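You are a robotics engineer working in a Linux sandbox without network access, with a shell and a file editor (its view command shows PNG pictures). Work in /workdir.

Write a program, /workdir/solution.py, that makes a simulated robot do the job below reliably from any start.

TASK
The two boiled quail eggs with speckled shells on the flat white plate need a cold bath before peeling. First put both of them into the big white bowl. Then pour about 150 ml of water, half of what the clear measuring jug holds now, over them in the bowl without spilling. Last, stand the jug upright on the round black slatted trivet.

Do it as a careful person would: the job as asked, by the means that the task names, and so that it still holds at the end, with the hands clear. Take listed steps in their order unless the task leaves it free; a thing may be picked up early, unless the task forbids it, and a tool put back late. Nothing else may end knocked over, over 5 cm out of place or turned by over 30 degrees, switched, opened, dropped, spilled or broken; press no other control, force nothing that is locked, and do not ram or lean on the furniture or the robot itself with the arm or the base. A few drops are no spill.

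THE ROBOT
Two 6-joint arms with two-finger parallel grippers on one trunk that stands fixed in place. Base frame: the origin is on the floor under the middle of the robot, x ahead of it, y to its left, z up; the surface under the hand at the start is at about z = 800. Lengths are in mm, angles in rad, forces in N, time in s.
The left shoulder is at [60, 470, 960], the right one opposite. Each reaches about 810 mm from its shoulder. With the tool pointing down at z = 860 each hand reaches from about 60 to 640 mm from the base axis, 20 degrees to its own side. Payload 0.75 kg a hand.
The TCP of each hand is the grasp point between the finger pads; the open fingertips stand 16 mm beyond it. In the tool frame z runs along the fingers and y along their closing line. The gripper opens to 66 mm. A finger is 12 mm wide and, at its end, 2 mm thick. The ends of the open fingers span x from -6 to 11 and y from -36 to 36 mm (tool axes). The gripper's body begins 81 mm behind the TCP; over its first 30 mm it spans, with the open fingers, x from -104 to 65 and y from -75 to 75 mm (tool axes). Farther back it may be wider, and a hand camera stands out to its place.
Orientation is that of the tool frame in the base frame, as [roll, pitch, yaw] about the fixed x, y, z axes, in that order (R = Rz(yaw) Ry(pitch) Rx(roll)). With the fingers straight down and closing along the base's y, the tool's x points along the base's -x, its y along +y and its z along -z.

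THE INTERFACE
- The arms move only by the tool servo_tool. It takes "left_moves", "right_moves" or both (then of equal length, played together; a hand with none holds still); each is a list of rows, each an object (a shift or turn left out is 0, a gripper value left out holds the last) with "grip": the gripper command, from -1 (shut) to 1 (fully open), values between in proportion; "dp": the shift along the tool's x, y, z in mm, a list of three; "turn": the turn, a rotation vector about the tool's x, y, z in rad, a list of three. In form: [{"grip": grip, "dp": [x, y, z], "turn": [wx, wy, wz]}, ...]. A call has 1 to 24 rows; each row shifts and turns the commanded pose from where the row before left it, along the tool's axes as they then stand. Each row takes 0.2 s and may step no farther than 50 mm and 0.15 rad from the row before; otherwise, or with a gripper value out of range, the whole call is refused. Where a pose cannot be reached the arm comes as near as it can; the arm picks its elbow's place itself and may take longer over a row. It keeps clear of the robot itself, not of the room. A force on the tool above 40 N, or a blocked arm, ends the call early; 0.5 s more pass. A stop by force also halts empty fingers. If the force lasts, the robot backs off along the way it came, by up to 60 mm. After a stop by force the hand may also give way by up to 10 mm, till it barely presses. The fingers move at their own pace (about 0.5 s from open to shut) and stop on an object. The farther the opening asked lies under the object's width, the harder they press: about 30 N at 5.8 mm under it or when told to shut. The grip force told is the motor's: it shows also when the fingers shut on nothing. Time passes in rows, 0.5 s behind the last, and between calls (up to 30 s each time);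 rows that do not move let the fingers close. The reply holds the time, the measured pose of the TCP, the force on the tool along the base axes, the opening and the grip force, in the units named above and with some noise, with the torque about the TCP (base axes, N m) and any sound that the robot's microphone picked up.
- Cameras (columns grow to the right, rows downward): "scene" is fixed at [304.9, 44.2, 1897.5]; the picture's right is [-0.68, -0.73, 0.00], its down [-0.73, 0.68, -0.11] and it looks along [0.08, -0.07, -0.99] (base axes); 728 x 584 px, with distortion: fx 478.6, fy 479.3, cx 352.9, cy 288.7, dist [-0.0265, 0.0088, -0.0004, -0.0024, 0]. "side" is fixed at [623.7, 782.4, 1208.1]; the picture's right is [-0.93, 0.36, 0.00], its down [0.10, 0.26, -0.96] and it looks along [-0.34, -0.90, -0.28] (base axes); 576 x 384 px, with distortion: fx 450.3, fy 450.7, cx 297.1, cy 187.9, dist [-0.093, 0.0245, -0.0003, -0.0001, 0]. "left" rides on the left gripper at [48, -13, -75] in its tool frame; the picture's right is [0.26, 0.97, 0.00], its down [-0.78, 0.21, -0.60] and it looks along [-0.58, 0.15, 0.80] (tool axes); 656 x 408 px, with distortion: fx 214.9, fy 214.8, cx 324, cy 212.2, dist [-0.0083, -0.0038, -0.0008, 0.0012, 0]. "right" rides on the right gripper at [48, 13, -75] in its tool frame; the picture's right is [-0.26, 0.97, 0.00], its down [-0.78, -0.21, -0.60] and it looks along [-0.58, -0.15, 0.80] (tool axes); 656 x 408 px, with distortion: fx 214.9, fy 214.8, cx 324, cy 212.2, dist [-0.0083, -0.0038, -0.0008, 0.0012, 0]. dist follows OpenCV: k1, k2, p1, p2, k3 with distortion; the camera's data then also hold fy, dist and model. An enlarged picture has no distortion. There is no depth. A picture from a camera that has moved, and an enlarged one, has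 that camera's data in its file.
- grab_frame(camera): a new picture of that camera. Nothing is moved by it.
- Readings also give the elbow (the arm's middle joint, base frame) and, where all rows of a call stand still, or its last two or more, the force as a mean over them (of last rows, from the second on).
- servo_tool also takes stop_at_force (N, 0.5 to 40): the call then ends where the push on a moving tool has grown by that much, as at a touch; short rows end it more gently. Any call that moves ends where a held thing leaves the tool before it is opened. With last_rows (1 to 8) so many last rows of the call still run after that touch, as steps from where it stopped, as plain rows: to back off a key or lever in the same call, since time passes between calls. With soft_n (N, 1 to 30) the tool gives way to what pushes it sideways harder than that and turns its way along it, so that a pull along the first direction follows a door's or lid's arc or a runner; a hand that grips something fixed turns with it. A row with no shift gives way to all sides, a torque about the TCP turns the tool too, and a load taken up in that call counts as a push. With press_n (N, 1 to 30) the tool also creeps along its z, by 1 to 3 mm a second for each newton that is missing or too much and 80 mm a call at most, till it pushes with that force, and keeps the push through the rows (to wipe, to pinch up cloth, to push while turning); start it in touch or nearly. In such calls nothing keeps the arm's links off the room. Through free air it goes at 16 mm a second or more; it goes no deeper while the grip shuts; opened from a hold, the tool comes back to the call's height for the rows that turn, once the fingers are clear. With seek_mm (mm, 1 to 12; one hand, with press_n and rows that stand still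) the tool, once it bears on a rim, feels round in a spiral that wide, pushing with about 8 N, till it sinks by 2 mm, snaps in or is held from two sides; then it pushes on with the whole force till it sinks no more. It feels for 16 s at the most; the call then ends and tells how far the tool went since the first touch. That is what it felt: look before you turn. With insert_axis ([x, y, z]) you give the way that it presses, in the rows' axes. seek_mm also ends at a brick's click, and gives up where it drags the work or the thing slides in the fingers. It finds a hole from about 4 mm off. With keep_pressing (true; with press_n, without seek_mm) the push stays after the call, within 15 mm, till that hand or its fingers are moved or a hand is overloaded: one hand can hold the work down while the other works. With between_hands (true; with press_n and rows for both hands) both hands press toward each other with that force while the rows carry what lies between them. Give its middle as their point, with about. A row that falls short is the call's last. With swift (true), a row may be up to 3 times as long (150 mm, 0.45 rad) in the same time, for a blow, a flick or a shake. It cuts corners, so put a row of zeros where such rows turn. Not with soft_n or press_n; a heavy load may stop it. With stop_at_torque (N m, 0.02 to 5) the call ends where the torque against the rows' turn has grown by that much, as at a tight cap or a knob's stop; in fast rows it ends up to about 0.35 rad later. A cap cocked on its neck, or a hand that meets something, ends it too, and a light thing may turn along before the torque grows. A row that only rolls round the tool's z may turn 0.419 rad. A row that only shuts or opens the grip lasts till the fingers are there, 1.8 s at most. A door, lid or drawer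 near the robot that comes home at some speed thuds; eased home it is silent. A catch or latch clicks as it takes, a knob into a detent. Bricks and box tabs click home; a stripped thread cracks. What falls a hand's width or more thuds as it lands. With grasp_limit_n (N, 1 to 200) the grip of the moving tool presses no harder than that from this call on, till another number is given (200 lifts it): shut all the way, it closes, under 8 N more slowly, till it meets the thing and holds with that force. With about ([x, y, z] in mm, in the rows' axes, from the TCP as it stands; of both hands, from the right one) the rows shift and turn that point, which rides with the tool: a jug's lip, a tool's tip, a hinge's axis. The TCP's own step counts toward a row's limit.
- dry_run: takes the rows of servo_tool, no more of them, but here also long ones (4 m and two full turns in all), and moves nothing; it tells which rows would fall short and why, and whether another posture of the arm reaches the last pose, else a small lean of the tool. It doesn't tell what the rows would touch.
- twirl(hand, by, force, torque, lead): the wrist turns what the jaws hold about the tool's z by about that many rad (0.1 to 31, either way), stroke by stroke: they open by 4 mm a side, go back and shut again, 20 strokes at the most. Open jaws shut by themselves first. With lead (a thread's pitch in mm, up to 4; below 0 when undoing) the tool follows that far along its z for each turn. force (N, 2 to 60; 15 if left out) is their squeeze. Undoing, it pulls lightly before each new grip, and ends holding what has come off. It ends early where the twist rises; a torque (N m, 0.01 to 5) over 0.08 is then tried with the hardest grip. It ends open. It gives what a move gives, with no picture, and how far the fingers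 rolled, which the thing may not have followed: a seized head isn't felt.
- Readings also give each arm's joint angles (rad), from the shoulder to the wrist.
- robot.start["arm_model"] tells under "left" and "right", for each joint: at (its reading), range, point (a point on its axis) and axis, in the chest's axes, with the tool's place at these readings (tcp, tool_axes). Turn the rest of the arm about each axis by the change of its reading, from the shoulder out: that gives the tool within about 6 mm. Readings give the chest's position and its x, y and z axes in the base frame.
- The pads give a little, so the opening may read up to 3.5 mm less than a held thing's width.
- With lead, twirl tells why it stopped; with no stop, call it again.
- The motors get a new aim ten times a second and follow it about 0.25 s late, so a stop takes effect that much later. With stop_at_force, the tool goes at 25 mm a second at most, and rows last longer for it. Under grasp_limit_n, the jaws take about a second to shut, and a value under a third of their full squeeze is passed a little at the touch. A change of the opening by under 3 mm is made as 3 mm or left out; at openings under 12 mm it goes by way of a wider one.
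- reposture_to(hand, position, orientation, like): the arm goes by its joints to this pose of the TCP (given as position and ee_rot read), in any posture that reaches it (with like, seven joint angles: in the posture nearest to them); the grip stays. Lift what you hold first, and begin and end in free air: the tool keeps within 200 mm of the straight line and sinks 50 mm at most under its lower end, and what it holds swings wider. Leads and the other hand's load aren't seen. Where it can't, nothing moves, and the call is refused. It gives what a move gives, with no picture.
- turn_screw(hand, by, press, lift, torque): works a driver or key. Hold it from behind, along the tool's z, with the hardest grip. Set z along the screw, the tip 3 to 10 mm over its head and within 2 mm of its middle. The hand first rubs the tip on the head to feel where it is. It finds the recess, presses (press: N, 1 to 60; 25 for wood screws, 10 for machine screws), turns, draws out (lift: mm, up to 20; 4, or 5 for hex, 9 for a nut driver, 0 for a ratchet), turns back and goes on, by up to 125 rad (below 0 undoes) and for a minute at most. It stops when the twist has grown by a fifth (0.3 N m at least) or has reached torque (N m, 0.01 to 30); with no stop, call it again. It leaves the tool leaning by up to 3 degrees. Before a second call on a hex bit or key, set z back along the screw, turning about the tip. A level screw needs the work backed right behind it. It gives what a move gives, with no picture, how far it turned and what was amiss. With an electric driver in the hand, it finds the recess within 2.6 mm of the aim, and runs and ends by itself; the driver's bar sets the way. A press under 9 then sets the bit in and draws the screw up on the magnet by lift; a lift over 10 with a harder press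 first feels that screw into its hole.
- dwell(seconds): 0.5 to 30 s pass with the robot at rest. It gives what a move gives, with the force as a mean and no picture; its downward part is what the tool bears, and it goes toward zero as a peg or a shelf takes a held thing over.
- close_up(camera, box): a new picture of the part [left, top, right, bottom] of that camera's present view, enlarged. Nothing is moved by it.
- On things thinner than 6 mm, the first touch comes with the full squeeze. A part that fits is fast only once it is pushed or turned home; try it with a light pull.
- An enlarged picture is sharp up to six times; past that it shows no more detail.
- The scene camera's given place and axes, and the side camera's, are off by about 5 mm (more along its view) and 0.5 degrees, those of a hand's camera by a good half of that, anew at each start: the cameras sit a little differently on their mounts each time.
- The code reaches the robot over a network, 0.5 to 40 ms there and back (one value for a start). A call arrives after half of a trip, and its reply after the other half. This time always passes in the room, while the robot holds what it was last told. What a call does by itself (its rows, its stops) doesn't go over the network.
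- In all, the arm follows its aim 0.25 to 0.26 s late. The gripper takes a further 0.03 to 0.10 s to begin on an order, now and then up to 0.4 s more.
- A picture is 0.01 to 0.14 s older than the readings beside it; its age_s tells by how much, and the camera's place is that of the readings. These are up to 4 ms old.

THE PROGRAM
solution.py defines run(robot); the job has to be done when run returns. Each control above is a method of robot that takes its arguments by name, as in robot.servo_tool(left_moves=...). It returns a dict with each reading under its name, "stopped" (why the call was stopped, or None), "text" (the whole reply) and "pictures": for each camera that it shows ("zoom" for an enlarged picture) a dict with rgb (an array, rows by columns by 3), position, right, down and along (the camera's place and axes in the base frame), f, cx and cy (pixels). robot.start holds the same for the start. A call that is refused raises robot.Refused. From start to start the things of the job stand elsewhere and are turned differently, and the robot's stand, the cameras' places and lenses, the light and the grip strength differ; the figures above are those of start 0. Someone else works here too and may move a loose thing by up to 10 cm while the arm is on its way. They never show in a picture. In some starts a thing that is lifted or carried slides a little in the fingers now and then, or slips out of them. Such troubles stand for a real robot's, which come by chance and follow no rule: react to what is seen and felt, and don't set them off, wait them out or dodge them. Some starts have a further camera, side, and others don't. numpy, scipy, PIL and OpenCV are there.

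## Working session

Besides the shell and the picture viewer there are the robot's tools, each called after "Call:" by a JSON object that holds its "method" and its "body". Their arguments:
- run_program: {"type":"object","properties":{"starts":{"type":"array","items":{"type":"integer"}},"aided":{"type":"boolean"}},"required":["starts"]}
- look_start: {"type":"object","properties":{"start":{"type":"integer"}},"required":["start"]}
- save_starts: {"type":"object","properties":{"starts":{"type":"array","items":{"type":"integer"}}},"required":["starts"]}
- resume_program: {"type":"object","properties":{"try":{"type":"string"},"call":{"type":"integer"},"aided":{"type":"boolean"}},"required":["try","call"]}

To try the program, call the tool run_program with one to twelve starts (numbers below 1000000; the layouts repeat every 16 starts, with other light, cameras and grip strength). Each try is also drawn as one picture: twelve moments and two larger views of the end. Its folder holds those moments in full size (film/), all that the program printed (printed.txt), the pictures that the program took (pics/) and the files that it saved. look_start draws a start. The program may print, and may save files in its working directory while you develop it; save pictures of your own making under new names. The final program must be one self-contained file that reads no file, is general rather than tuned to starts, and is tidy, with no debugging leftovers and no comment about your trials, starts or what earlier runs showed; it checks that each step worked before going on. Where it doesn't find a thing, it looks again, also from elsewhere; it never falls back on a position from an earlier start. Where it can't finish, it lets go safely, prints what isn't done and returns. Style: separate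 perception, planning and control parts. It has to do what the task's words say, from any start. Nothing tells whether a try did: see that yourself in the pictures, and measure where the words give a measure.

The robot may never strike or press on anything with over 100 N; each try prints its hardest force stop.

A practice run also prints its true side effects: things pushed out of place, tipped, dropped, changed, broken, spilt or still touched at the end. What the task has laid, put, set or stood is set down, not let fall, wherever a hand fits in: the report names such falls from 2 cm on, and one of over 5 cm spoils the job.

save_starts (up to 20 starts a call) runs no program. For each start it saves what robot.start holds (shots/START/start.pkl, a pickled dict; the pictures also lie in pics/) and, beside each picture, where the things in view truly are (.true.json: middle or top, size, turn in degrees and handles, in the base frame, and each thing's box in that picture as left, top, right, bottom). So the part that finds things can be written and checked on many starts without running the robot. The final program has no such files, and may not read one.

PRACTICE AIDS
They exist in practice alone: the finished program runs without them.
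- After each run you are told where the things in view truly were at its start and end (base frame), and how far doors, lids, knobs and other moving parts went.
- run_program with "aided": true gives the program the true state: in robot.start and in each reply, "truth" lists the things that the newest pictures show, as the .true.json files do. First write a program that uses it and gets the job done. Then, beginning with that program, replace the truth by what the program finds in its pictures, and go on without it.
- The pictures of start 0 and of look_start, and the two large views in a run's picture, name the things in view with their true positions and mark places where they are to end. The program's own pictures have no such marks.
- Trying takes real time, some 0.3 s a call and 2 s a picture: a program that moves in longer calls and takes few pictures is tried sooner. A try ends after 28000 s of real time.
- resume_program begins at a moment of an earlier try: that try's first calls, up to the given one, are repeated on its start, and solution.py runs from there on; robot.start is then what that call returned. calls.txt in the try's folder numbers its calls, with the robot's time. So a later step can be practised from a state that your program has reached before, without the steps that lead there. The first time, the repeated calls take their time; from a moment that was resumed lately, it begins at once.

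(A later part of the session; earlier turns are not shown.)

View /workdir/dev/m.png

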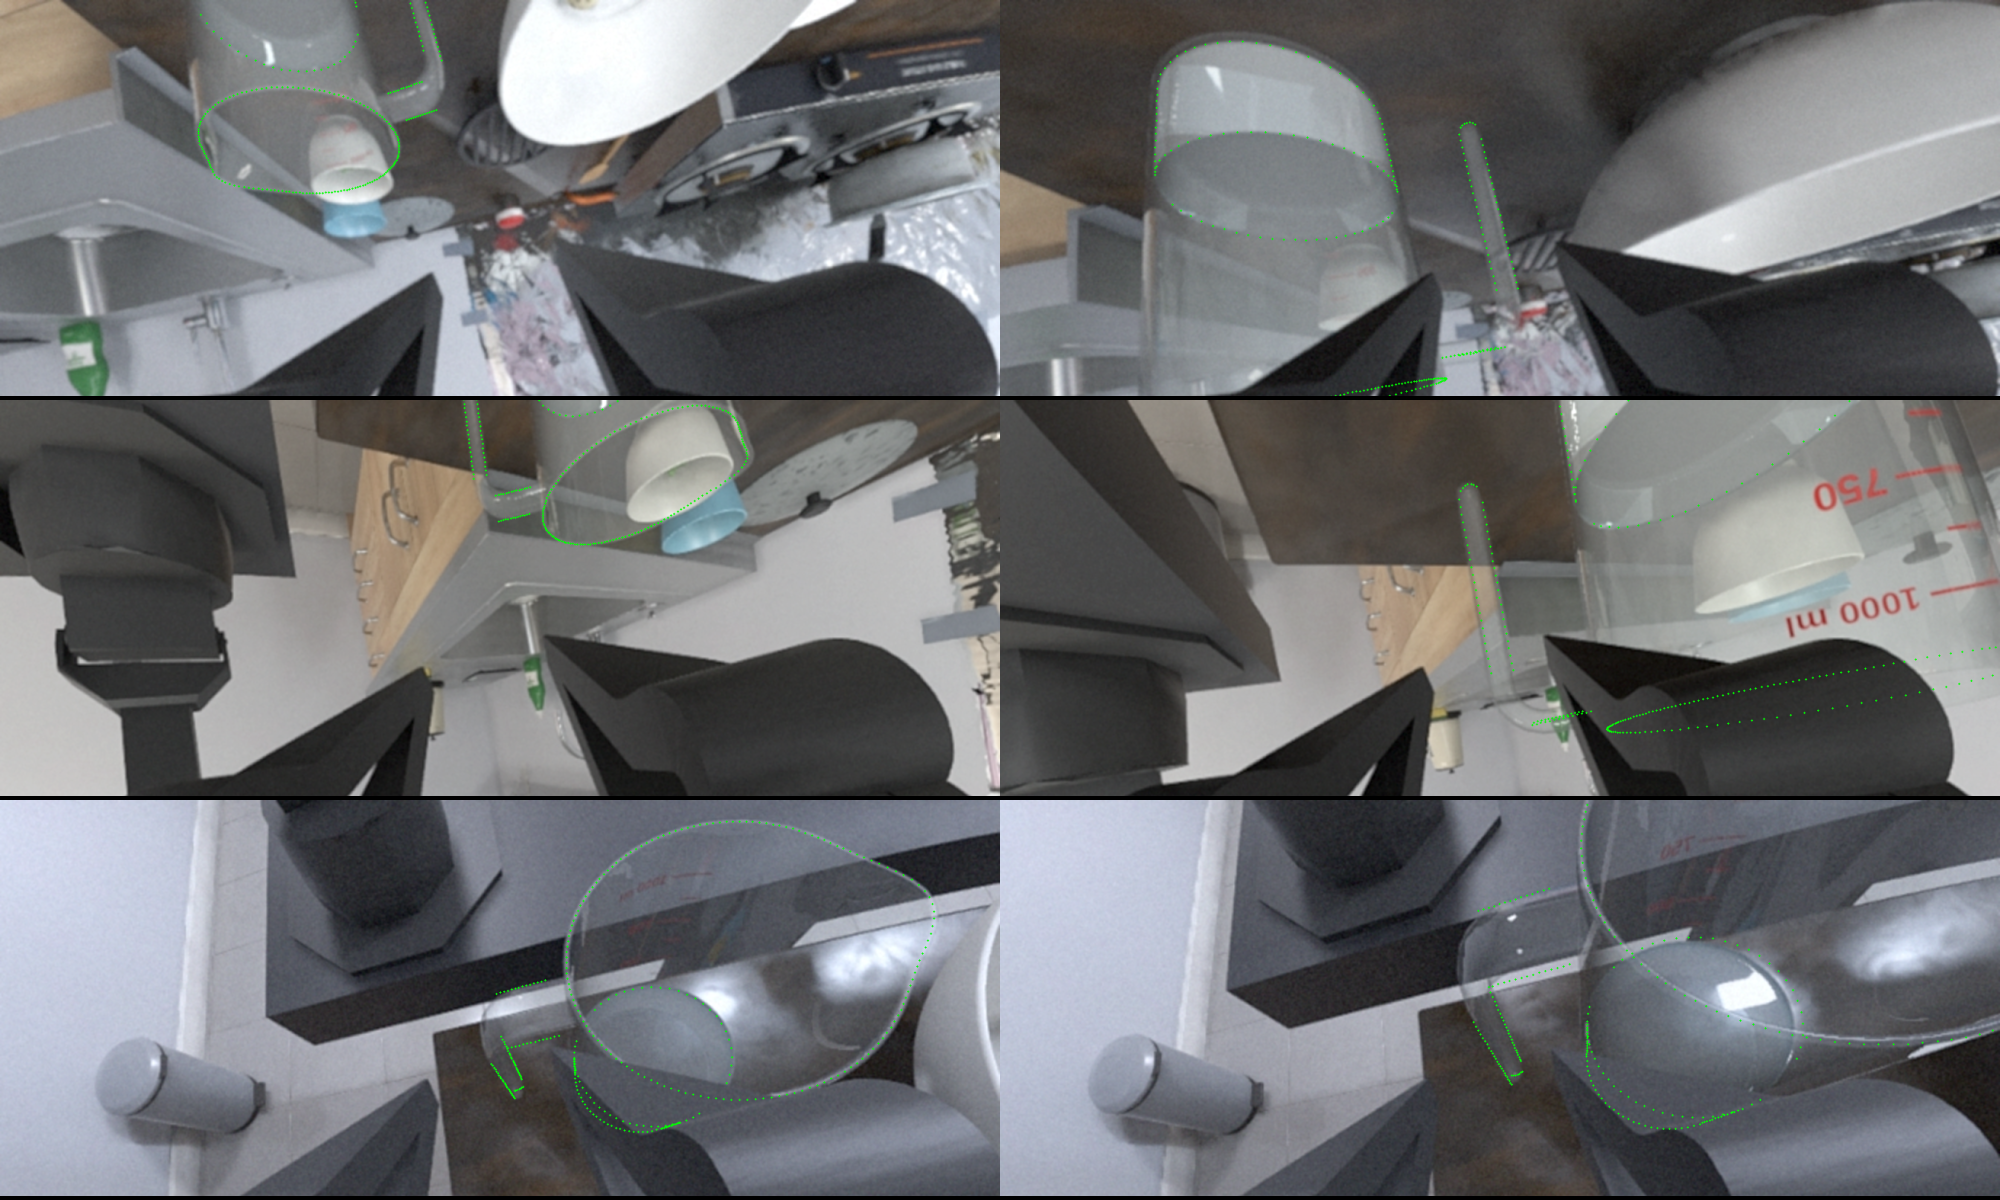

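```bash
cd /workdir/dev; ls; wc -l src/*; cat src/00_head.py src/10_geometry.py
```

```text
a.txt
base.py
dbg.py
ed.py
handerr.py
j1.py
j2.py
j3.py
j4.py
ld.py
m.png
m1.png
mk.py
mont.py
ov.py
ov0.png
ov1.png
ov2.png
ov2.py
ov3.png
overlay.py
ovs0.png
ovs1.png
rect.py
rect2.py
rim0.pkl
rim0.py
rp.py
sol.py
src
src_old1
t1.py
t10.py
t11.py
t12.py
t2.py
t3.py
t4.py
t5.py
t6.py
t7.py
t8.py
t9.py
truth.pkl
tt.py
tw.py
v.py
w1.py
water0.py
x1.py
   45 src/00_head.py
  144 src/10_geometry.py
  427 src/20_perception.py
  450 src/30_planning.py
  470 src/40_control.py
 1536 total
"""Put two quail eggs into a bowl, pour half of a jug of water over them, stand the jug on a trivet.

Parts: geometry, perception, planning, control. Lengths are in mm, angles in rad, volumes in ml.
Poses are 4 x 4 matrices in the base frame.
"""
import itertools
from contextlib import suppress
from dataclasses import dataclass, field
from functools import cache

import cv2
import numpy as np
from scipy.ndimage import correlate1d, map_coordinates
from scipy.optimize import least_squares
from scipy.spatial.transform import Rotation

# Sizes of the things. The jug's frame has its origin under the jug's axis and x toward the spout.
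COUNTER = 800.0
PLATE_RADIUS, PLATE_RIM, PLATE_FLOOR = 99.3, 818.5, 805.5
BOWL_RADIUS, BOWL_RIM, BOWL_FLOOR = 124.0, 898.5, 807.5
CUP_RADIUS, CUP_RIM = 47.5, 874.0
TRIVET_RADIUS, TRIVET_TOP, SLAT_PITCH = 90.0, 818.0, 21.0
EGG_COUNT, EGG_LENGTH, EGG_WIDTH = 2, 34.0, 27.0
JUG_RADIUS, JUG_BASE_RADIUS, JUG_HEIGHT, SPOUT_LENGTH = 58.65, 49.0, 144.0, 11.55
HANDLE_RADIUS, HANDLE_THICKNESS, HANDLE_WIDTH, HANDLE_END, HANDLE_TOP = 94.6, 9.0, 27.0, 30.0, 134.0
PINCH_HEIGHT = 88.0
LIP = np.array([JUG_RADIUS + SPOUT_LENGTH, 0.0, JUG_HEIGHT])

# Outlines seen from above, as (distance from the axis, height).
PLATE_PROFILE = [(0, PLATE_FLOOR), (62, PLATE_FLOOR), (76, 812), (97, 820), (100, 820), (101, COUNTER)]
BOWL_PROFILE = [(0, BOWL_FLOOR), (52, BOWL_FLOOR), (73, 825), (100, 857), (121, 900), (125, 900), (126, COUNTER)]

# Water: the jug's inside, and what the bowl holds with two eggs in it, as (radius of the water's edge, volume).
JUG_FLOOR, JUG_FLOOR_RADIUS, JUG_TAPER, USUAL_LEVEL = 5.0, 47.4, 0.065, 44.5
BOWL_CONTENT = [(54, 0), (55, 20), (59.5, 65), (69, 140), (73, 190), (85, 380)]
PORTION = 150.0

# The robot.
SHOULDERS = {'left': np.array([60.0, 470.0, 960.0]), 'right': np.array([60.0, -470.0, 960.0])}
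UPPER_ARM, FOREARM, HAND_LENGTH, ELBOW_BEND = 305.9, 300.0, 199.8, 0.1968
STAND_FRONT, STAND_TOP = 205.0, 840.0
FULL_OPENING, FINGERTIP = 66.0, 16.0
UP = np.array([0.0, 0.0, 1.0])


# ---------------------------------------------------------------------------------------------
# Geometry
# ---------------------------------------------------------------------------------------------

def rot(axis, angle):
    """Rotation matrix (or one for each angle) about 'x', 'y' or 'z'."""
    return Rotation.from_rotvec(np.multiply.outer(angle, np.eye(3)['xyz'.index(axis)])).as_matrix()


def rotation(vector):
    return Rotation.from_rotvec(vector).as_matrix()


def rotation_vector(matrix):
    return Rotation.from_matrix(matrix).as_rotvec()


def pose(position=(0, 0, 0), axes=np.eye(3)):
    result = np.eye(4)
    result[:3, :3], result[:3, 3] = axes, position
    return result


def shifted(frame, shift):
    return pose(shift) @ frame


def plus(frame, change):
    """The pose changed by a shift and a turn about its own origin, both along the base axes."""
    return pose(frame[:3, 3] + change[:3], rotation(change[3:]) @ frame[:3, :3])


def difference(frame, other):
    return np.r_[frame[:3, 3] - other[:3, 3], rotation_vector(frame[:3, :3] @ other[:3, :3].T)]


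def turned_about(point, axes):
    """The motion that turns by `axes` and leaves `point` in its place."""
    return pose(point - axes @ point, axes)


def transform(frame, points):
    return points @ np.swapaxes(frame[..., :3, :3], -1, -2) + frame[..., None, :3, 3]


def pointing_down(heading, pitch=0.0):
    """Tool axes with the fingers swung by `pitch` from straight down toward `heading`."""
    return rot('z', heading) @ rot('y', -pitch) @ np.diag([-1.0, 1.0, -1.0])


def wrap(angle):
    return (angle + np.pi) % (2 * np.pi) - np.pi


def bearing(vector):
    return np.arctan2(vector[..., 1], vector[..., 0])


def direction(angle):
    return np.stack([np.cos(angle), np.sin(angle), np.zeros_like(angle, dtype=float)], -1)


def span(a, b):
    """Distance as seen from above."""
    return np.linalg.norm(np.asarray(a)[..., :2] - np.asarray(b)[..., :2], axis=-1)


def at_height(point, z):
    return np.array([point[0], point[1], z], float)


def nearer_to(point, other, distance):
    """The point, drawn level toward the other until it is no farther from it than `distance`."""
    return point + at_height(other - point, 0) * max(0.0, 1 - distance / (span(point, other) + 1e-9))


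def angles(count):
    return np.linspace(-np.pi, np.pi, count, endpoint=False)


def circle(centre, radius, count=120):
    return centre + radius * direction(angles(count))


def line(start, goal, step=25.0, turn=0.1):
    """Poses on the straight way from `start` (left out) to `goal`."""
    shift, swing = goal[:3, 3] - start[:3, 3], rotation_vector(start[:3, :3].T @ goal[:3, :3])
    count = max(1, int(np.ceil(max(np.linalg.norm(shift) / step, np.linalg.norm(swing) / turn))))
    return [pose(start[:3, 3] + t * shift, start[:3, :3] @ rotation(t * swing))
            for t in np.arange(1, count + 1) / count]


def eased(way, step, turn):
    """Poses along a way, at most `step` and `turn` apart, that gather speed and lose it again gently."""
    changes = np.array([difference(b, a) for a, b in zip(way, way[1:])])
    sizes = np.maximum(np.linalg.norm(changes[:, :3], axis=1) / step, np.linalg.norm(changes[:, 3:], axis=1) / turn)
    marks = np.r_[0, np.cumsum(sizes + 1e-6)]
    rows = np.arange(int(marks[-1]) + 4)
    progress = np.cumsum(np.minimum(4, np.minimum(rows, rows[::-1]) + 1))
    places = np.interp(progress / progress[-1] * marks[-1], marks, np.arange(len(way)))
    return [plus(way[i], (place - i) * changes[i]) for place, i in zip(places, np.minimum(places.astype(int), len(way) - 2))]


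@dataclass
class Egg:
    centre: np.ndarray
    yaw: float


@dataclass
class World:
    """Where the things stand: the middle of each one's rim or top, and the jug's pose."""
    bowl: np.ndarray = None
    plate: np.ndarray = None
    trivet: np.ndarray = None
    jug: np.ndarray = None
    cups: list = field(default_factory=list)
    eggs: list = field(default_factory=list)

    def is_laid_out(self):
        return all(thing is not None for thing in (self.bowl, self.plate, self.trivet, self.jug))

    def in_bowl(self, egg):
        return span(egg.centre, self.bowl) < BOWL_RADIUS - 45

    def dish_near(self, point):
        """The middle and the radius of the rim of the nearer dish, or None."""
        dishes = [dish for dish in ((self.plate, PLATE_RADIUS), (self.bowl, BOWL_RADIUS)) if dish[0] is not None]
        return min(dishes, key=lambda dish: span(dish[0], point), default=None)


def water_radius(level):
    return JUG_FLOOR_RADIUS + JUG_TAPER * (level - JUG_FLOOR)


def jug_content(level):
    return np.pi * water_radius((JUG_FLOOR + level) / 2) ** 2 * (level - JUG_FLOOR) / 1000


def level_for(content):
    levels = np.linspace(JUG_FLOOR, JUG_HEIGHT)
    return np.interp(content, jug_content(levels), levels)
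```

```bash
cd /workdir/dev; cat src/20_perception.py
```

```text
# ---------------------------------------------------------------------------------------------
# Perception
# ---------------------------------------------------------------------------------------------

WORK_MIDDLE, WORK_HALF = np.array([520.0, 0.0, 0.0]), (330, 680)


class View:
    """A picture and its camera. What is hidden or outside the picture reads as NaN."""

    def __init__(self, picture):
        self.rgb = np.array(picture['rgb'], np.float32)
        self.eye = np.array(picture['position'], float)
        u, _, vt = np.linalg.svd(np.array([picture[k] for k in ('right', 'down', 'along')], float).T)
        self.axes = u @ vt
        self.focal = np.array([picture['f'], picture.get('fy', picture['f'])], float)
        self.middle = np.array([picture['cx'], picture['cy']], float)
        self.dist = picture.get('dist', np.zeros(5))
        self.size = np.array(self.rgb.shape[1::-1])

    @property
    def tone(self):
        return np.log(self.rgb.mean(2) + 10)

    @property
    def yellow(self):
        return np.log(self.rgb[..., :2].mean(2) + 20) - np.log(self.rgb[..., 2] + 20)

    @property
    def cyan(self):
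        return np.log(self.rgb[..., 1:].mean(2) + 20) - np.log(self.rgb[..., 0] + 20)

    def project(self, points):
        local = (points - self.eye) @ self.axes
        flat = local[..., :2] / np.maximum(local[..., 2:], 1.0)
        x, y = flat[..., 0], flat[..., 1]
        k1, k2, p1, p2, k3 = self.dist
        r2 = np.minimum(x * x + y * y, 4.0)
        gain = 1 + r2 * (k1 + r2 * (k2 + r2 * k3))
        bent = np.stack([x * gain + 2 * p1 * x * y + p2 * (r2 + 2 * x * x),
                         y * gain + 2 * p2 * x * y + p1 * (r2 + 2 * y * y)], -1)
        return bent * self.focal + self.middle

    def move(self, motion):
        self.eye, self.axes = transform(motion, self.eye)[0], motion[:3, :3] @ self.axes

    def pixels_per_mm(self, point):
        return self.focal[0] / ((point - self.eye) @ self.axes[:, 2])

    def box_around(self, points):
        """The part of the picture that holds the points, in the picture's own proportions."""
        pixels = self.project(points)
        low, high = pixels.min(0), pixels.max(0)
        half = min(((high - low) / self.size).max(), 1.0) * self.size / 2
        middle = np.clip((low + high) / 2, half, self.size - half)
        return [int(v) for v in (*(middle - half), *(middle + half))]

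    def hide(self, points):
        """Blanks out the convex body that has these corners."""
        hull = cv2.convexHull(np.clip(self.project(points), -1e4, 1e4).astype(np.int32))
        mask = cv2.fillConvexPoly(np.zeros(self.rgb.shape[:2], np.uint8), hull, 1)
        grow = 2 * int(self.focal[0] / 45) + 1
        self.rgb[cv2.dilate(mask, np.ones((grow, grow), np.uint8)) > 0] = np.nan


def sample(image, pixels):
    return map_coordinates(image, [pixels[..., 1], pixels[..., 0]], order=1, cval=np.nan)


def blur(image, sigma):
    return cv2.GaussianBlur(image, (0, 0), max(sigma, 0.3))


class Chart:
    """A level plane as it looks from straight above, on a grid in mm."""

    def __init__(self, view, image, centre, half, step):
        xs, ys = (np.arange(-h, h + step / 2, step) for h in np.broadcast_to(half, 2))
        self.step = step
        self.points = centre + np.stack([*np.meshgrid(xs, ys, indexing='ij'), np.zeros((len(xs), len(ys)))], -1)
        self.image = sample(blur(image, 0.4 * step * view.pixels_per_mm(centre)), view.project(self.points))

    def rings(self, radii, rate, count=60):
        """For each cell the mean, over all directions, of `rate` of the values found at those distances."""
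        pad = int(max(radii) / self.step) + 2
        wide = np.pad(self.image, pad, constant_values=np.nan)
        rows, columns = self.image.shape
        total = np.zeros_like(self.image)
        for way in direction(angles(count))[:, :2]:
            cells = pad + np.rint(np.outer(radii, way) / self.step).astype(int)
            total += np.nan_to_num(rate(*(wide[i:i + rows, j:j + columns] for i, j in cells)))
        return total / count

    def peaks(self, score, apart, count):
        """The best places as (score, point), no two of them nearer than `apart`."""
        score, found = np.nan_to_num(score, nan=-np.inf), []
        for _ in range(count):
            cell = np.unravel_index(score.argmax(), score.shape)
            found.append((score[cell], self.points[cell]))
            score = np.where(span(self.points, self.points[cell]) < apart, -np.inf, score)
        return found


def brighter_inside(limit):
    return lambda inner, outer: np.clip((inner - outer) / limit, -0.5, 1)


def bright_line(limit):
    return lambda inner, middle, outer: np.clip((middle - np.maximum(inner, outer)) / limit, -0.3, 1)


def normals_of(pixels):
    """Unit normals of a curve in a picture; outward for one that runs anticlockwise as seen from above."""
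    along = np.gradient(pixels, axis=0)
    return np.stack([-along[:, 1], along[:, 0]], -1) / (np.linalg.norm(along, axis=-1, keepdims=True) + 1e-9)


def balanced(kernel):
    """The kernel with its positive and its negative part each scaled to a sum of one."""
    return kernel / np.where(kernel > 0, kernel[kernel > 0].sum(), -kernel[kernel < 0].sum())


TAPS = np.linspace(-3, 3, 19)
EDGE_KERNELS = {'drop': balanced(-TAPS * np.exp(-TAPS ** 2 / 2)), 'line': balanced((1 - TAPS ** 2) * np.exp(-TAPS ** 2 / 2))}


def trace(image, pixels, reach, width, kind):
    """Looks across a curve for a 'drop' in brightness or a bright 'line'.

    Gives the best place by each point, the curve's normal there and the contrast (NaN where hidden).
    """
    normals = normals_of(pixels)
    step = width / 3
    offsets = np.arange(-int(reach / step) - 9, int(reach / step) + 10) * step
    profile = sample(image, pixels[:, None] + offsets[:, None] * normals[:, None])
    response = correlate1d(profile, EDGE_KERNELS[kind], axis=1)[:, 9:-9]
    best = np.nan_to_num(response, nan=-np.inf).argmax(1)
    contrast = np.where(np.isnan(response[:, response.shape[1] // 2]), np.nan, response[np.arange(len(best)), best])
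    return pixels + offsets[9 + best, None] * normals, normals, contrast


@dataclass
class Fit:
    """A fitted shape: its parameters and, curve by curve, how many points it has, has in view and has on an edge."""
    values: np.ndarray
    points: np.ndarray
    seen: np.ndarray
    hits: np.ndarray

    def in_view(self):
        return self.seen.sum() / self.points.sum()

    def matched(self, curves=slice(None)):
        return self.hits[curves].sum() / max(self.seen[curves].sum(), 1)


def fit_curves(view, curves, kinds, start, spread, reaches, width, contrast):
    """Fits the parameters of `curves`, which gives curves in space, to edges of the given kinds in a picture.

    `spread` is how far each parameter may stray; `reaches` (how far to look, pass by pass) and `width`
    (the blur of an edge) are in mm.
    """
    start, spread = np.array(start, float), np.array(spread, float)
    values, scale = start, view.pixels_per_mm(curves(start)[0].mean(0))
    width, tone = max(width * scale, 0.8), view.tone
    for reach in reaches:
        traces = [trace(tone, view.project(curve), reach * scale, width, kind) for curve, kind in zip(curves(values), kinds)]
        found, normals, strength = (np.concatenate(part) for part in zip(*traces))
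        good, slack = strength > contrast, max(reach * scale / 6, width / 2)

        def misses(trial):
            return good * np.nan_to_num(((view.project(np.vstack(curves(trial))) - found) * normals).sum(1)) / slack

        def residuals(trial):
            miss = misses(trial)
            return np.r_[np.sign(miss) * np.sqrt(np.log1p(miss * miss)), (trial - start) / spread]

        values = least_squares(residuals, values, x_scale=spread, max_nfev=25).x
    points = np.array([len(part[0]) for part in traces])
    seen, hits = np.add.reduceat([np.isfinite(strength), good & (abs(misses(values)) < 2)], np.cumsum(points) - points, 1, int)
    return Fit(values, points, seen, hits)


def find_white_disc(view, radius, height, near=None):
    """The middle of the rim of a white dish, or None."""
    centre, half = (WORK_MIDDLE, WORK_HALF) if near is None else (near, radius + 150)
    chart = Chart(view, view.tone, at_height(centre, height), half, 3.0)
    white = np.nanpercentile(chart.image, 98)
    score = chart.rings([radius - 6, radius + 6], brighter_inside(0.4))
    for ring in (0.55, 0.85):
        score += chart.rings([ring * radius], lambda tone: np.clip(tone - white + 0.45, -0.5, 0.1), 24)
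    for _, point in chart.peaks(score, radius / 2, 2):
        fit = fit_curves(view, lambda v: [circle(point + v, radius)], ['drop'], (0, 0, 0), (20, 20, 6), (10, 5, 4), 2, 0.2)
        inside = sample(view.tone, view.project(circle(point, 0.8 * radius)))
        if fit.in_view() * fit.matched() > 0.4 and abs(fit.values[2]) < 30 and np.nanpercentile(inside, 65) > white - 0.4:
            return level_with(view, point + fit.values, height)
    return None


def level_with(view, point, height):
    """The point at that height which the camera sees in the same place."""
    return view.eye + (point - view.eye) * (height - view.eye[2]) / (point[2] - view.eye[2])


def find_cups(view):
    """The middles of the rims of the cups that stand about."""
    chart = Chart(view, np.log(view.rgb.max(2) + 10), at_height(WORK_MIDDLE, CUP_RIM), WORK_HALF, 2.5)
    score = chart.rings([CUP_RADIUS - 3, CUP_RADIUS + 6], brighter_inside(0.8))
    return [point for value, point in chart.peaks(score, 90, 4) if value > 0.55]


def trivet_guesses(view):
    """Places with stripes of the trivet's pitch, the likeliest first."""
    chart = Chart(view, view.tone, at_height(WORK_MIDDLE, TRIVET_TOP), WORK_HALF, 3.0)
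    filled = np.where(np.isnan(chart.image), np.nanmedian(chart.image), chart.image)
    detail = np.clip(filled - blur(filled, 3), -0.2, 0.2)
    best = np.zeros(detail.shape)
    for way in direction(np.linspace(0, np.pi, 30, endpoint=False)):
        phase = 2 * np.pi * (chart.points @ way) / SLAT_PITCH
        best = np.maximum(best, np.hypot(blur(detail * np.cos(phase), 13), blur(detail * np.sin(phase), 13)))
    return [point for value, point in chart.peaks(best, TRIVET_RADIUS, 2) if value > 0.015]


def fit_trivet(view, guess, reach=40):
    """The middle of the trivet's top from a close picture, by its ring; or None."""
    chart = Chart(view, view.tone, guess, TRIVET_RADIUS + reach, 1.0)
    radii = TRIVET_RADIUS + np.array([-12, -5, 2])
    score = chart.rings(radii, lambda inner, ring, outer: np.clip((ring - inner) / 0.3, -0.3, 1) + np.clip((ring - outer) / 0.3, -0.3, 1), 90)
    value, point = chart.peaks(score, 1, 1)[0]
    return point if value > 0.45 else None


def jug_top_curves(jug):
    """The rim and the two sides of the handle's upper arm."""
    turn, arm = angles(150), np.linspace(-66, -88, 14)
    radius = JUG_RADIUS + SPOUT_LENGTH * np.exp(-(turn / 0.314) ** 2)
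    sides = [np.outer(arm[::side], (1, 0, 0)) + (0, side * HANDLE_WIDTH / 2, HANDLE_TOP) for side in (1, -1)]
    return [transform(jug, curve) for curve in (radius[:, None] * direction(turn) + JUG_HEIGHT * UP, *sides)]


JUG_TOP_KINDS = ('line', 'drop', 'drop')


def jug_guesses(view, foot=COUNTER):
    """Places with a thin bright ring above a pale disc of water, as the middle of the jug's rim."""
    rim = Chart(view, view.tone, at_height(WORK_MIDDLE, foot + JUG_HEIGHT), WORK_HALF, 2.0)
    water = Chart(view, view.tone, at_height(WORK_MIDDLE, foot + 35), WORK_HALF, 2.0)
    disc = water.rings([46, 55], brighter_inside(0.15), 40)
    score = rim.rings(JUG_RADIUS + np.array([-4, 0, 4]), bright_line(0.08)) + 0.5 * cv2.dilate(disc, np.ones((7, 7), np.uint8))
    return [point for _, point in rim.peaks(score, 50, 5)]


def fit_jug(view, guess, reach=20):
    """The pose of an upright jug from a close picture, given roughly the middle of its rim; or None."""
    chart = Chart(view, view.tone, guess, JUG_RADIUS + reach + 5, 0.8)
    score = chart.rings(JUG_RADIUS + np.array([-2.4, 0, 2.4]), bright_line(0.08), 90)
    foot = chart.peaks(score, 1, 1)[0][1] - JUG_HEIGHT * UP
    tone, scale = view.tone, view.pixels_per_mm(guess)

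    def evidence(yaw):
        curves = zip(jug_top_curves(pose(foot, rot('z', yaw))), JUG_TOP_KINDS, (0.8, 2.0, 2.0))
        return sum(np.nansum(np.clip(trace(tone, view.project(curve), near * scale, 0.7 * scale, kind)[2], 0, 0.08))
                   for curve, kind, near in curves)

    fit = fit_curves(view, lambda v: jug_top_curves(pose(foot + v[:3], rot('z', v[3]))), JUG_TOP_KINDS,
                     (0, 0, 0, max(angles(120), key=evidence)), (5, 5, 15, 0.2), (2.5, 1.5, 1.5), 0.7, 0.03)
    if fit.in_view() < 0.6 or fit.matched(0) < 0.55:
        return None
    rim = level_with(view, foot + fit.values[:3] + JUG_HEIGHT * UP, guess[2])
    return pose(rim - JUG_HEIGHT * UP, rot('z', fit.values[3]))


def loose_egg_guesses(view, near):
    """Small bright spots on the dark counter around a place."""
    chart = Chart(view, view.tone, at_height(near, COUNTER + EGG_WIDTH / 2), 380, 2.5)
    score = chart.rings([6, 24], brighter_inside(0.6), 16)
    return [point for value, point in chart.peaks(score, 30, 6) if value > 0.5]


def find_eggs(view, middle, radius):
    """The eggs that lie within `radius` of `middle`, at its height: blobs that are yellower than a dish, or brighter than the counter."""
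    chart = Chart(view, view.yellow, middle, radius + 25, 0.7)
    tone = Chart(view, view.tone, middle, radius + 25, 0.7).image
    inside = (span(chart.points, middle) < radius + 12) & np.isfinite(tone)
    if inside.sum() < 2000:
        return []
    ground, brightest = np.percentile(tone[inside], (40, 97))
    if middle[2] > COUNTER + EGG_WIDTH / 2 + 2:
        white = np.percentile(tone[inside], 75)
        tint = blur(chart.image - np.median(chart.image[inside & (tone > white - 0.3)]), 1.0)
        lit = inside & (tone > white - 1.1)
        mask = lit & (tint > max(0.05, 0.5 * np.nanpercentile(tint[lit], 100 - 100 * 500 / lit.sum())))
    else:
        mask = inside & (tone > ground + max(0.25, 0.4 * (brightest - ground)))
    mask = cv2.morphologyEx(mask.astype(np.uint8), cv2.MORPH_OPEN, np.ones((5, 5), np.uint8))
    eggs = []
    for contour in cv2.findContours(mask, cv2.RETR_EXTERNAL, cv2.CHAIN_APPROX_NONE)[0]:
        body = cv2.fillConvexPoly(np.zeros_like(mask), cv2.convexHull(contour), 1) > 0
        eggs += eggs_in_blob(view, chart.points[body], chart.step)
    return eggs


def eggs_in_blob(view, points, step):
    """No egg, one egg or two that touch, from the cells of a blob."""
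    centre = points.mean(0)
    sight = (centre - view.eye) / np.linalg.norm(centre - view.eye)
    share = len(points) * step ** 2 * abs(sight[2]) / (np.pi / 4 * EGG_LENGTH * EGG_WIDTH)
    slant = direction(bearing(sight))
    upright = (points - centre) - np.outer((points - centre) @ slant, slant) * (1 - abs(sight[2]))
    spreads, axes = np.linalg.eigh(np.cov(upright[:, :2].T) + 1e-3 * np.eye(2))
    if 1.5 < share < 2.8 and spreads[1] > 2 * spreads[0]:
        half = upright[:, :2] @ axes[:, 1] > 0
        return eggs_in_blob(view, points[half], step) + eggs_in_blob(view, points[~half], step)
    return [Egg(centre, bearing(axes[:, 1]))] if 0.45 < share < 1.5 and spreads[1] < 4 * spreads[0] else []


def water_in_bowl(view, bowl):
    """How much water a close picture shows in the bowl, by its bluish disc; None if the bowl is not in that place."""
    fit = fit_curves(view, lambda v: [circle(bowl + v, BOWL_RADIUS)], ['drop'], (0, 0, 0), (8, 8, 15), (8, 5, 3, 3), 1.2, 0.2)
    middle = bowl + fit.values
    if fit.matched() < 0.3 or span(level_with(view, middle, BOWL_RIM), bowl) > 6:
        return None
    radii = np.arange(46, 96, 0.25)
    depth = BOWL_RIM - np.interp(radii, *np.transpose(BOWL_PROFILE))
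    pixels = view.project(middle + radii[:, None] * direction(angles(180))[:, None] - depth[:, None] * UP)
    tone, cyan = sample(view.tone, pixels), sample(blur(view.cyan, 1.0), pixels)
    cyan = cyan[tone[:, radii > 60].min(1) > np.nanpercentile(tone, 90) - 0.9]
    if len(cyan) < 40:
        return None
    drop = np.clip(cyan[:, :-10] - cyan[:, 10:], -0.05, 0.12)
    score = np.median(drop, axis=0)
    peak = score.argmax()
    if score[peak] < 0.012:
        return 0.0
    near = slice(max(peak - 12, 0), peak + 13)
    weight = np.maximum(score[near] - score[peak] / 2, 0)
    return float(np.interp(np.average(radii[5:-5][near], weights=weight), *np.transpose(BOWL_CONTENT)))


HAND_SPREAD = np.array([15, 15, 12, 0.06, 0.06, 0.04])


def hand_error(values, tcp):
    """The motion from where a hand is thought to be to where it is: a shift and a turn about its TCP."""
    return shifted(turned_about(tcp, rotation(values[3:6])), values[:3])


def likely_shifts(view, curves, kinds, reach, count=4):
    """The shifts of the camera, up to `reach`, that best lay the curves on edges of the picture."""
    scale, tone, step = view.pixels_per_mm(curves[0].mean(0)), view.tone, reach / 9
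    down, right = np.gradient(blur(tone, 0.7 * step * scale) * scale * step / 0.06)
    ridge = np.nan_to_num(np.clip((blur(tone, 0.7 * scale) - blur(tone, 2 * scale)) / 0.04, 0, 1))
    ridge = blur(cv2.dilate(ridge, np.ones((3, 3))), scale)
    shifts = step * np.array(list(itertools.product(range(-9, 10), range(-9, 10), range(-6, 7))))
    score = -0.004 * (shifts / step ** 2 * shifts).sum(1)
    for curve, kind in zip(curves, kinds):
        pixels, normals = view.project(curve[::2] - shifts[:, None]), normals_of(view.project(curve))[::2]
        drop = -sample(right, pixels) * normals[:, 0] - sample(down, pixels) * normals[:, 1]
        score += np.nansum(sample(ridge, pixels) if kind == 'line' else np.clip(drop, -0.3, 1), axis=1)
    best = []
    for _ in range(count):
        best.append(shifts[score.argmax()])
        score[np.linalg.norm(shifts - best[-1], axis=1) < 3 * step] = -np.inf
    return best


def sight_dish(view, tcp, centre, radius):
    """The hand's error from its own picture of a white dish whose rim is known; or None."""
    rim = circle(centre, radius, 180)
    fits = [fit_curves(view, lambda v: [transform(np.linalg.inv(hand_error(v, tcp)), rim)], ['drop'],
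                       (*shift, 0, 0, 0), HAND_SPREAD, (14, 8, 4, 3), 1.0, 0.25)
            for shift in likely_shifts(view, [rim], ['drop'], 45, 3)]
    fits = [fit for fit in fits if np.linalg.norm(fit.values[:3]) < 38 and np.linalg.norm(fit.values[3:]) < 0.14]
    fit = max(fits, key=lambda fit: fit.hits.sum(), default=None)
    return hand_error(fit.values, tcp) if fit and fit.in_view() > 0.3 and fit.matched() > 0.65 else None


def cone_outline(eye, low, high, count):
    """The left side, the right side and the near foot of an upright cone, given by (radius, height) at its ends."""
    radius, height = np.linspace(low, high, count).T[..., None]
    at_eye = low[0] + (high[0] - low[0]) * (eye[2] - low[1]) / (high[1] - low[1])
    half = np.arccos(np.clip(at_eye / np.hypot(*eye[:2]), -1, 1))
    left, right = (radius * direction(bearing(eye) + side * half) + height * UP for side in (-1, 1))
    return left[::-1], right, low[0] * direction(bearing(eye) + np.linspace(-half, half, 2 * count)) + low[1] * UP


def jug_curves(jug, eye, level):
    """The edges that an upright jug shows to an eye nearby: those of its top, of the handle's bar and of the water."""
    eye = transform(np.linalg.inv(jug), eye)[0]
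    bar, section = np.array([-HANDLE_RADIUS, 0, 0]), np.array([HANDLE_THICKNESS / 2, HANDLE_WIDTH / 2, 1])
    sides = [bar + section * side for side in cone_outline((eye - bar) / section, (1, HANDLE_END + 8), (1, 110), 24)[:2]]
    arc = np.linspace(-1, 1, 7)[:, None]
    end = bar + 4 * np.sin(arc) * direction(bearing(eye - bar) + np.pi / 2) + (HANDLE_END + 4 - 4 * np.cos(arc)) * UP
    handle = [curve - np.outer(curve[:, 2] - PINCH_HEIGHT, (0.05, 0, 0)) for curve in (*sides, end)]
    wall = cone_outline(eye, (JUG_FLOOR_RADIUS, JUG_FLOOR), (water_radius(level), level), 14)
    shores = [water_radius(level) * direction(bearing(eye) + turn) + level * UP
              for turn in (np.linspace(1.2, -1.2, 28), np.pi + np.linspace(-1.4, 1.4, 24))]
    return jug_top_curves(jug) + [transform(jug, curve) for curve in (*handle, *wall, *shores)]


JUG_KINDS, HANDLE_CURVES = JUG_TOP_KINDS + 8 * ('drop',), slice(1, 6)


def sight_jug(view, tcp, jug, level, afresh):
    """The hand's error and the water's level from the hand's picture of the jug; or None.

    Unless it is asked to search afresh, it takes the error to be small.
    """
    def curves(values):
        return jug_curves(np.linalg.inv(hand_error(values, tcp)) @ jug, view.eye, values[6])

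    shifts = likely_shifts(view, jug_curves(jug, view.eye, level), JUG_KINDS, 27) if afresh else [np.zeros(3)]
    spread = np.r_[HAND_SPREAD / (2 if afresh else 10), 3]
    fit = max((fit_curves(view, curves, JUG_KINDS, (*shift, 0, 0, 0, level), spread, (6, 4, 3, 2, 2), 0.8, 0.04)
               for shift in shifts), key=lambda fit: fit.hits.sum())
    if fit.in_view() < 0.25 or fit.matched() < 0.5 or fit.matched(HANDLE_CURVES) < 0.4:
        return None
    return hand_error(fit.values, tcp), fit.values[6]


def finger_points(opening, side):
    """Points on one finger's edges in the tool frame."""
    sections = ((16, 6, 0, 2), (0, 11, 1, 10), (-20, 19, 3, 20), (-40, 27, 5, 27), (-60, 24, 6, 28), (-80, 20, 6, 28))
    return np.array([(2 + x, side * (opening / 2 + y), z)
                     for z, width, inner, outer in sections for x in (-width, width) for y in (inner, outer)], float)
```

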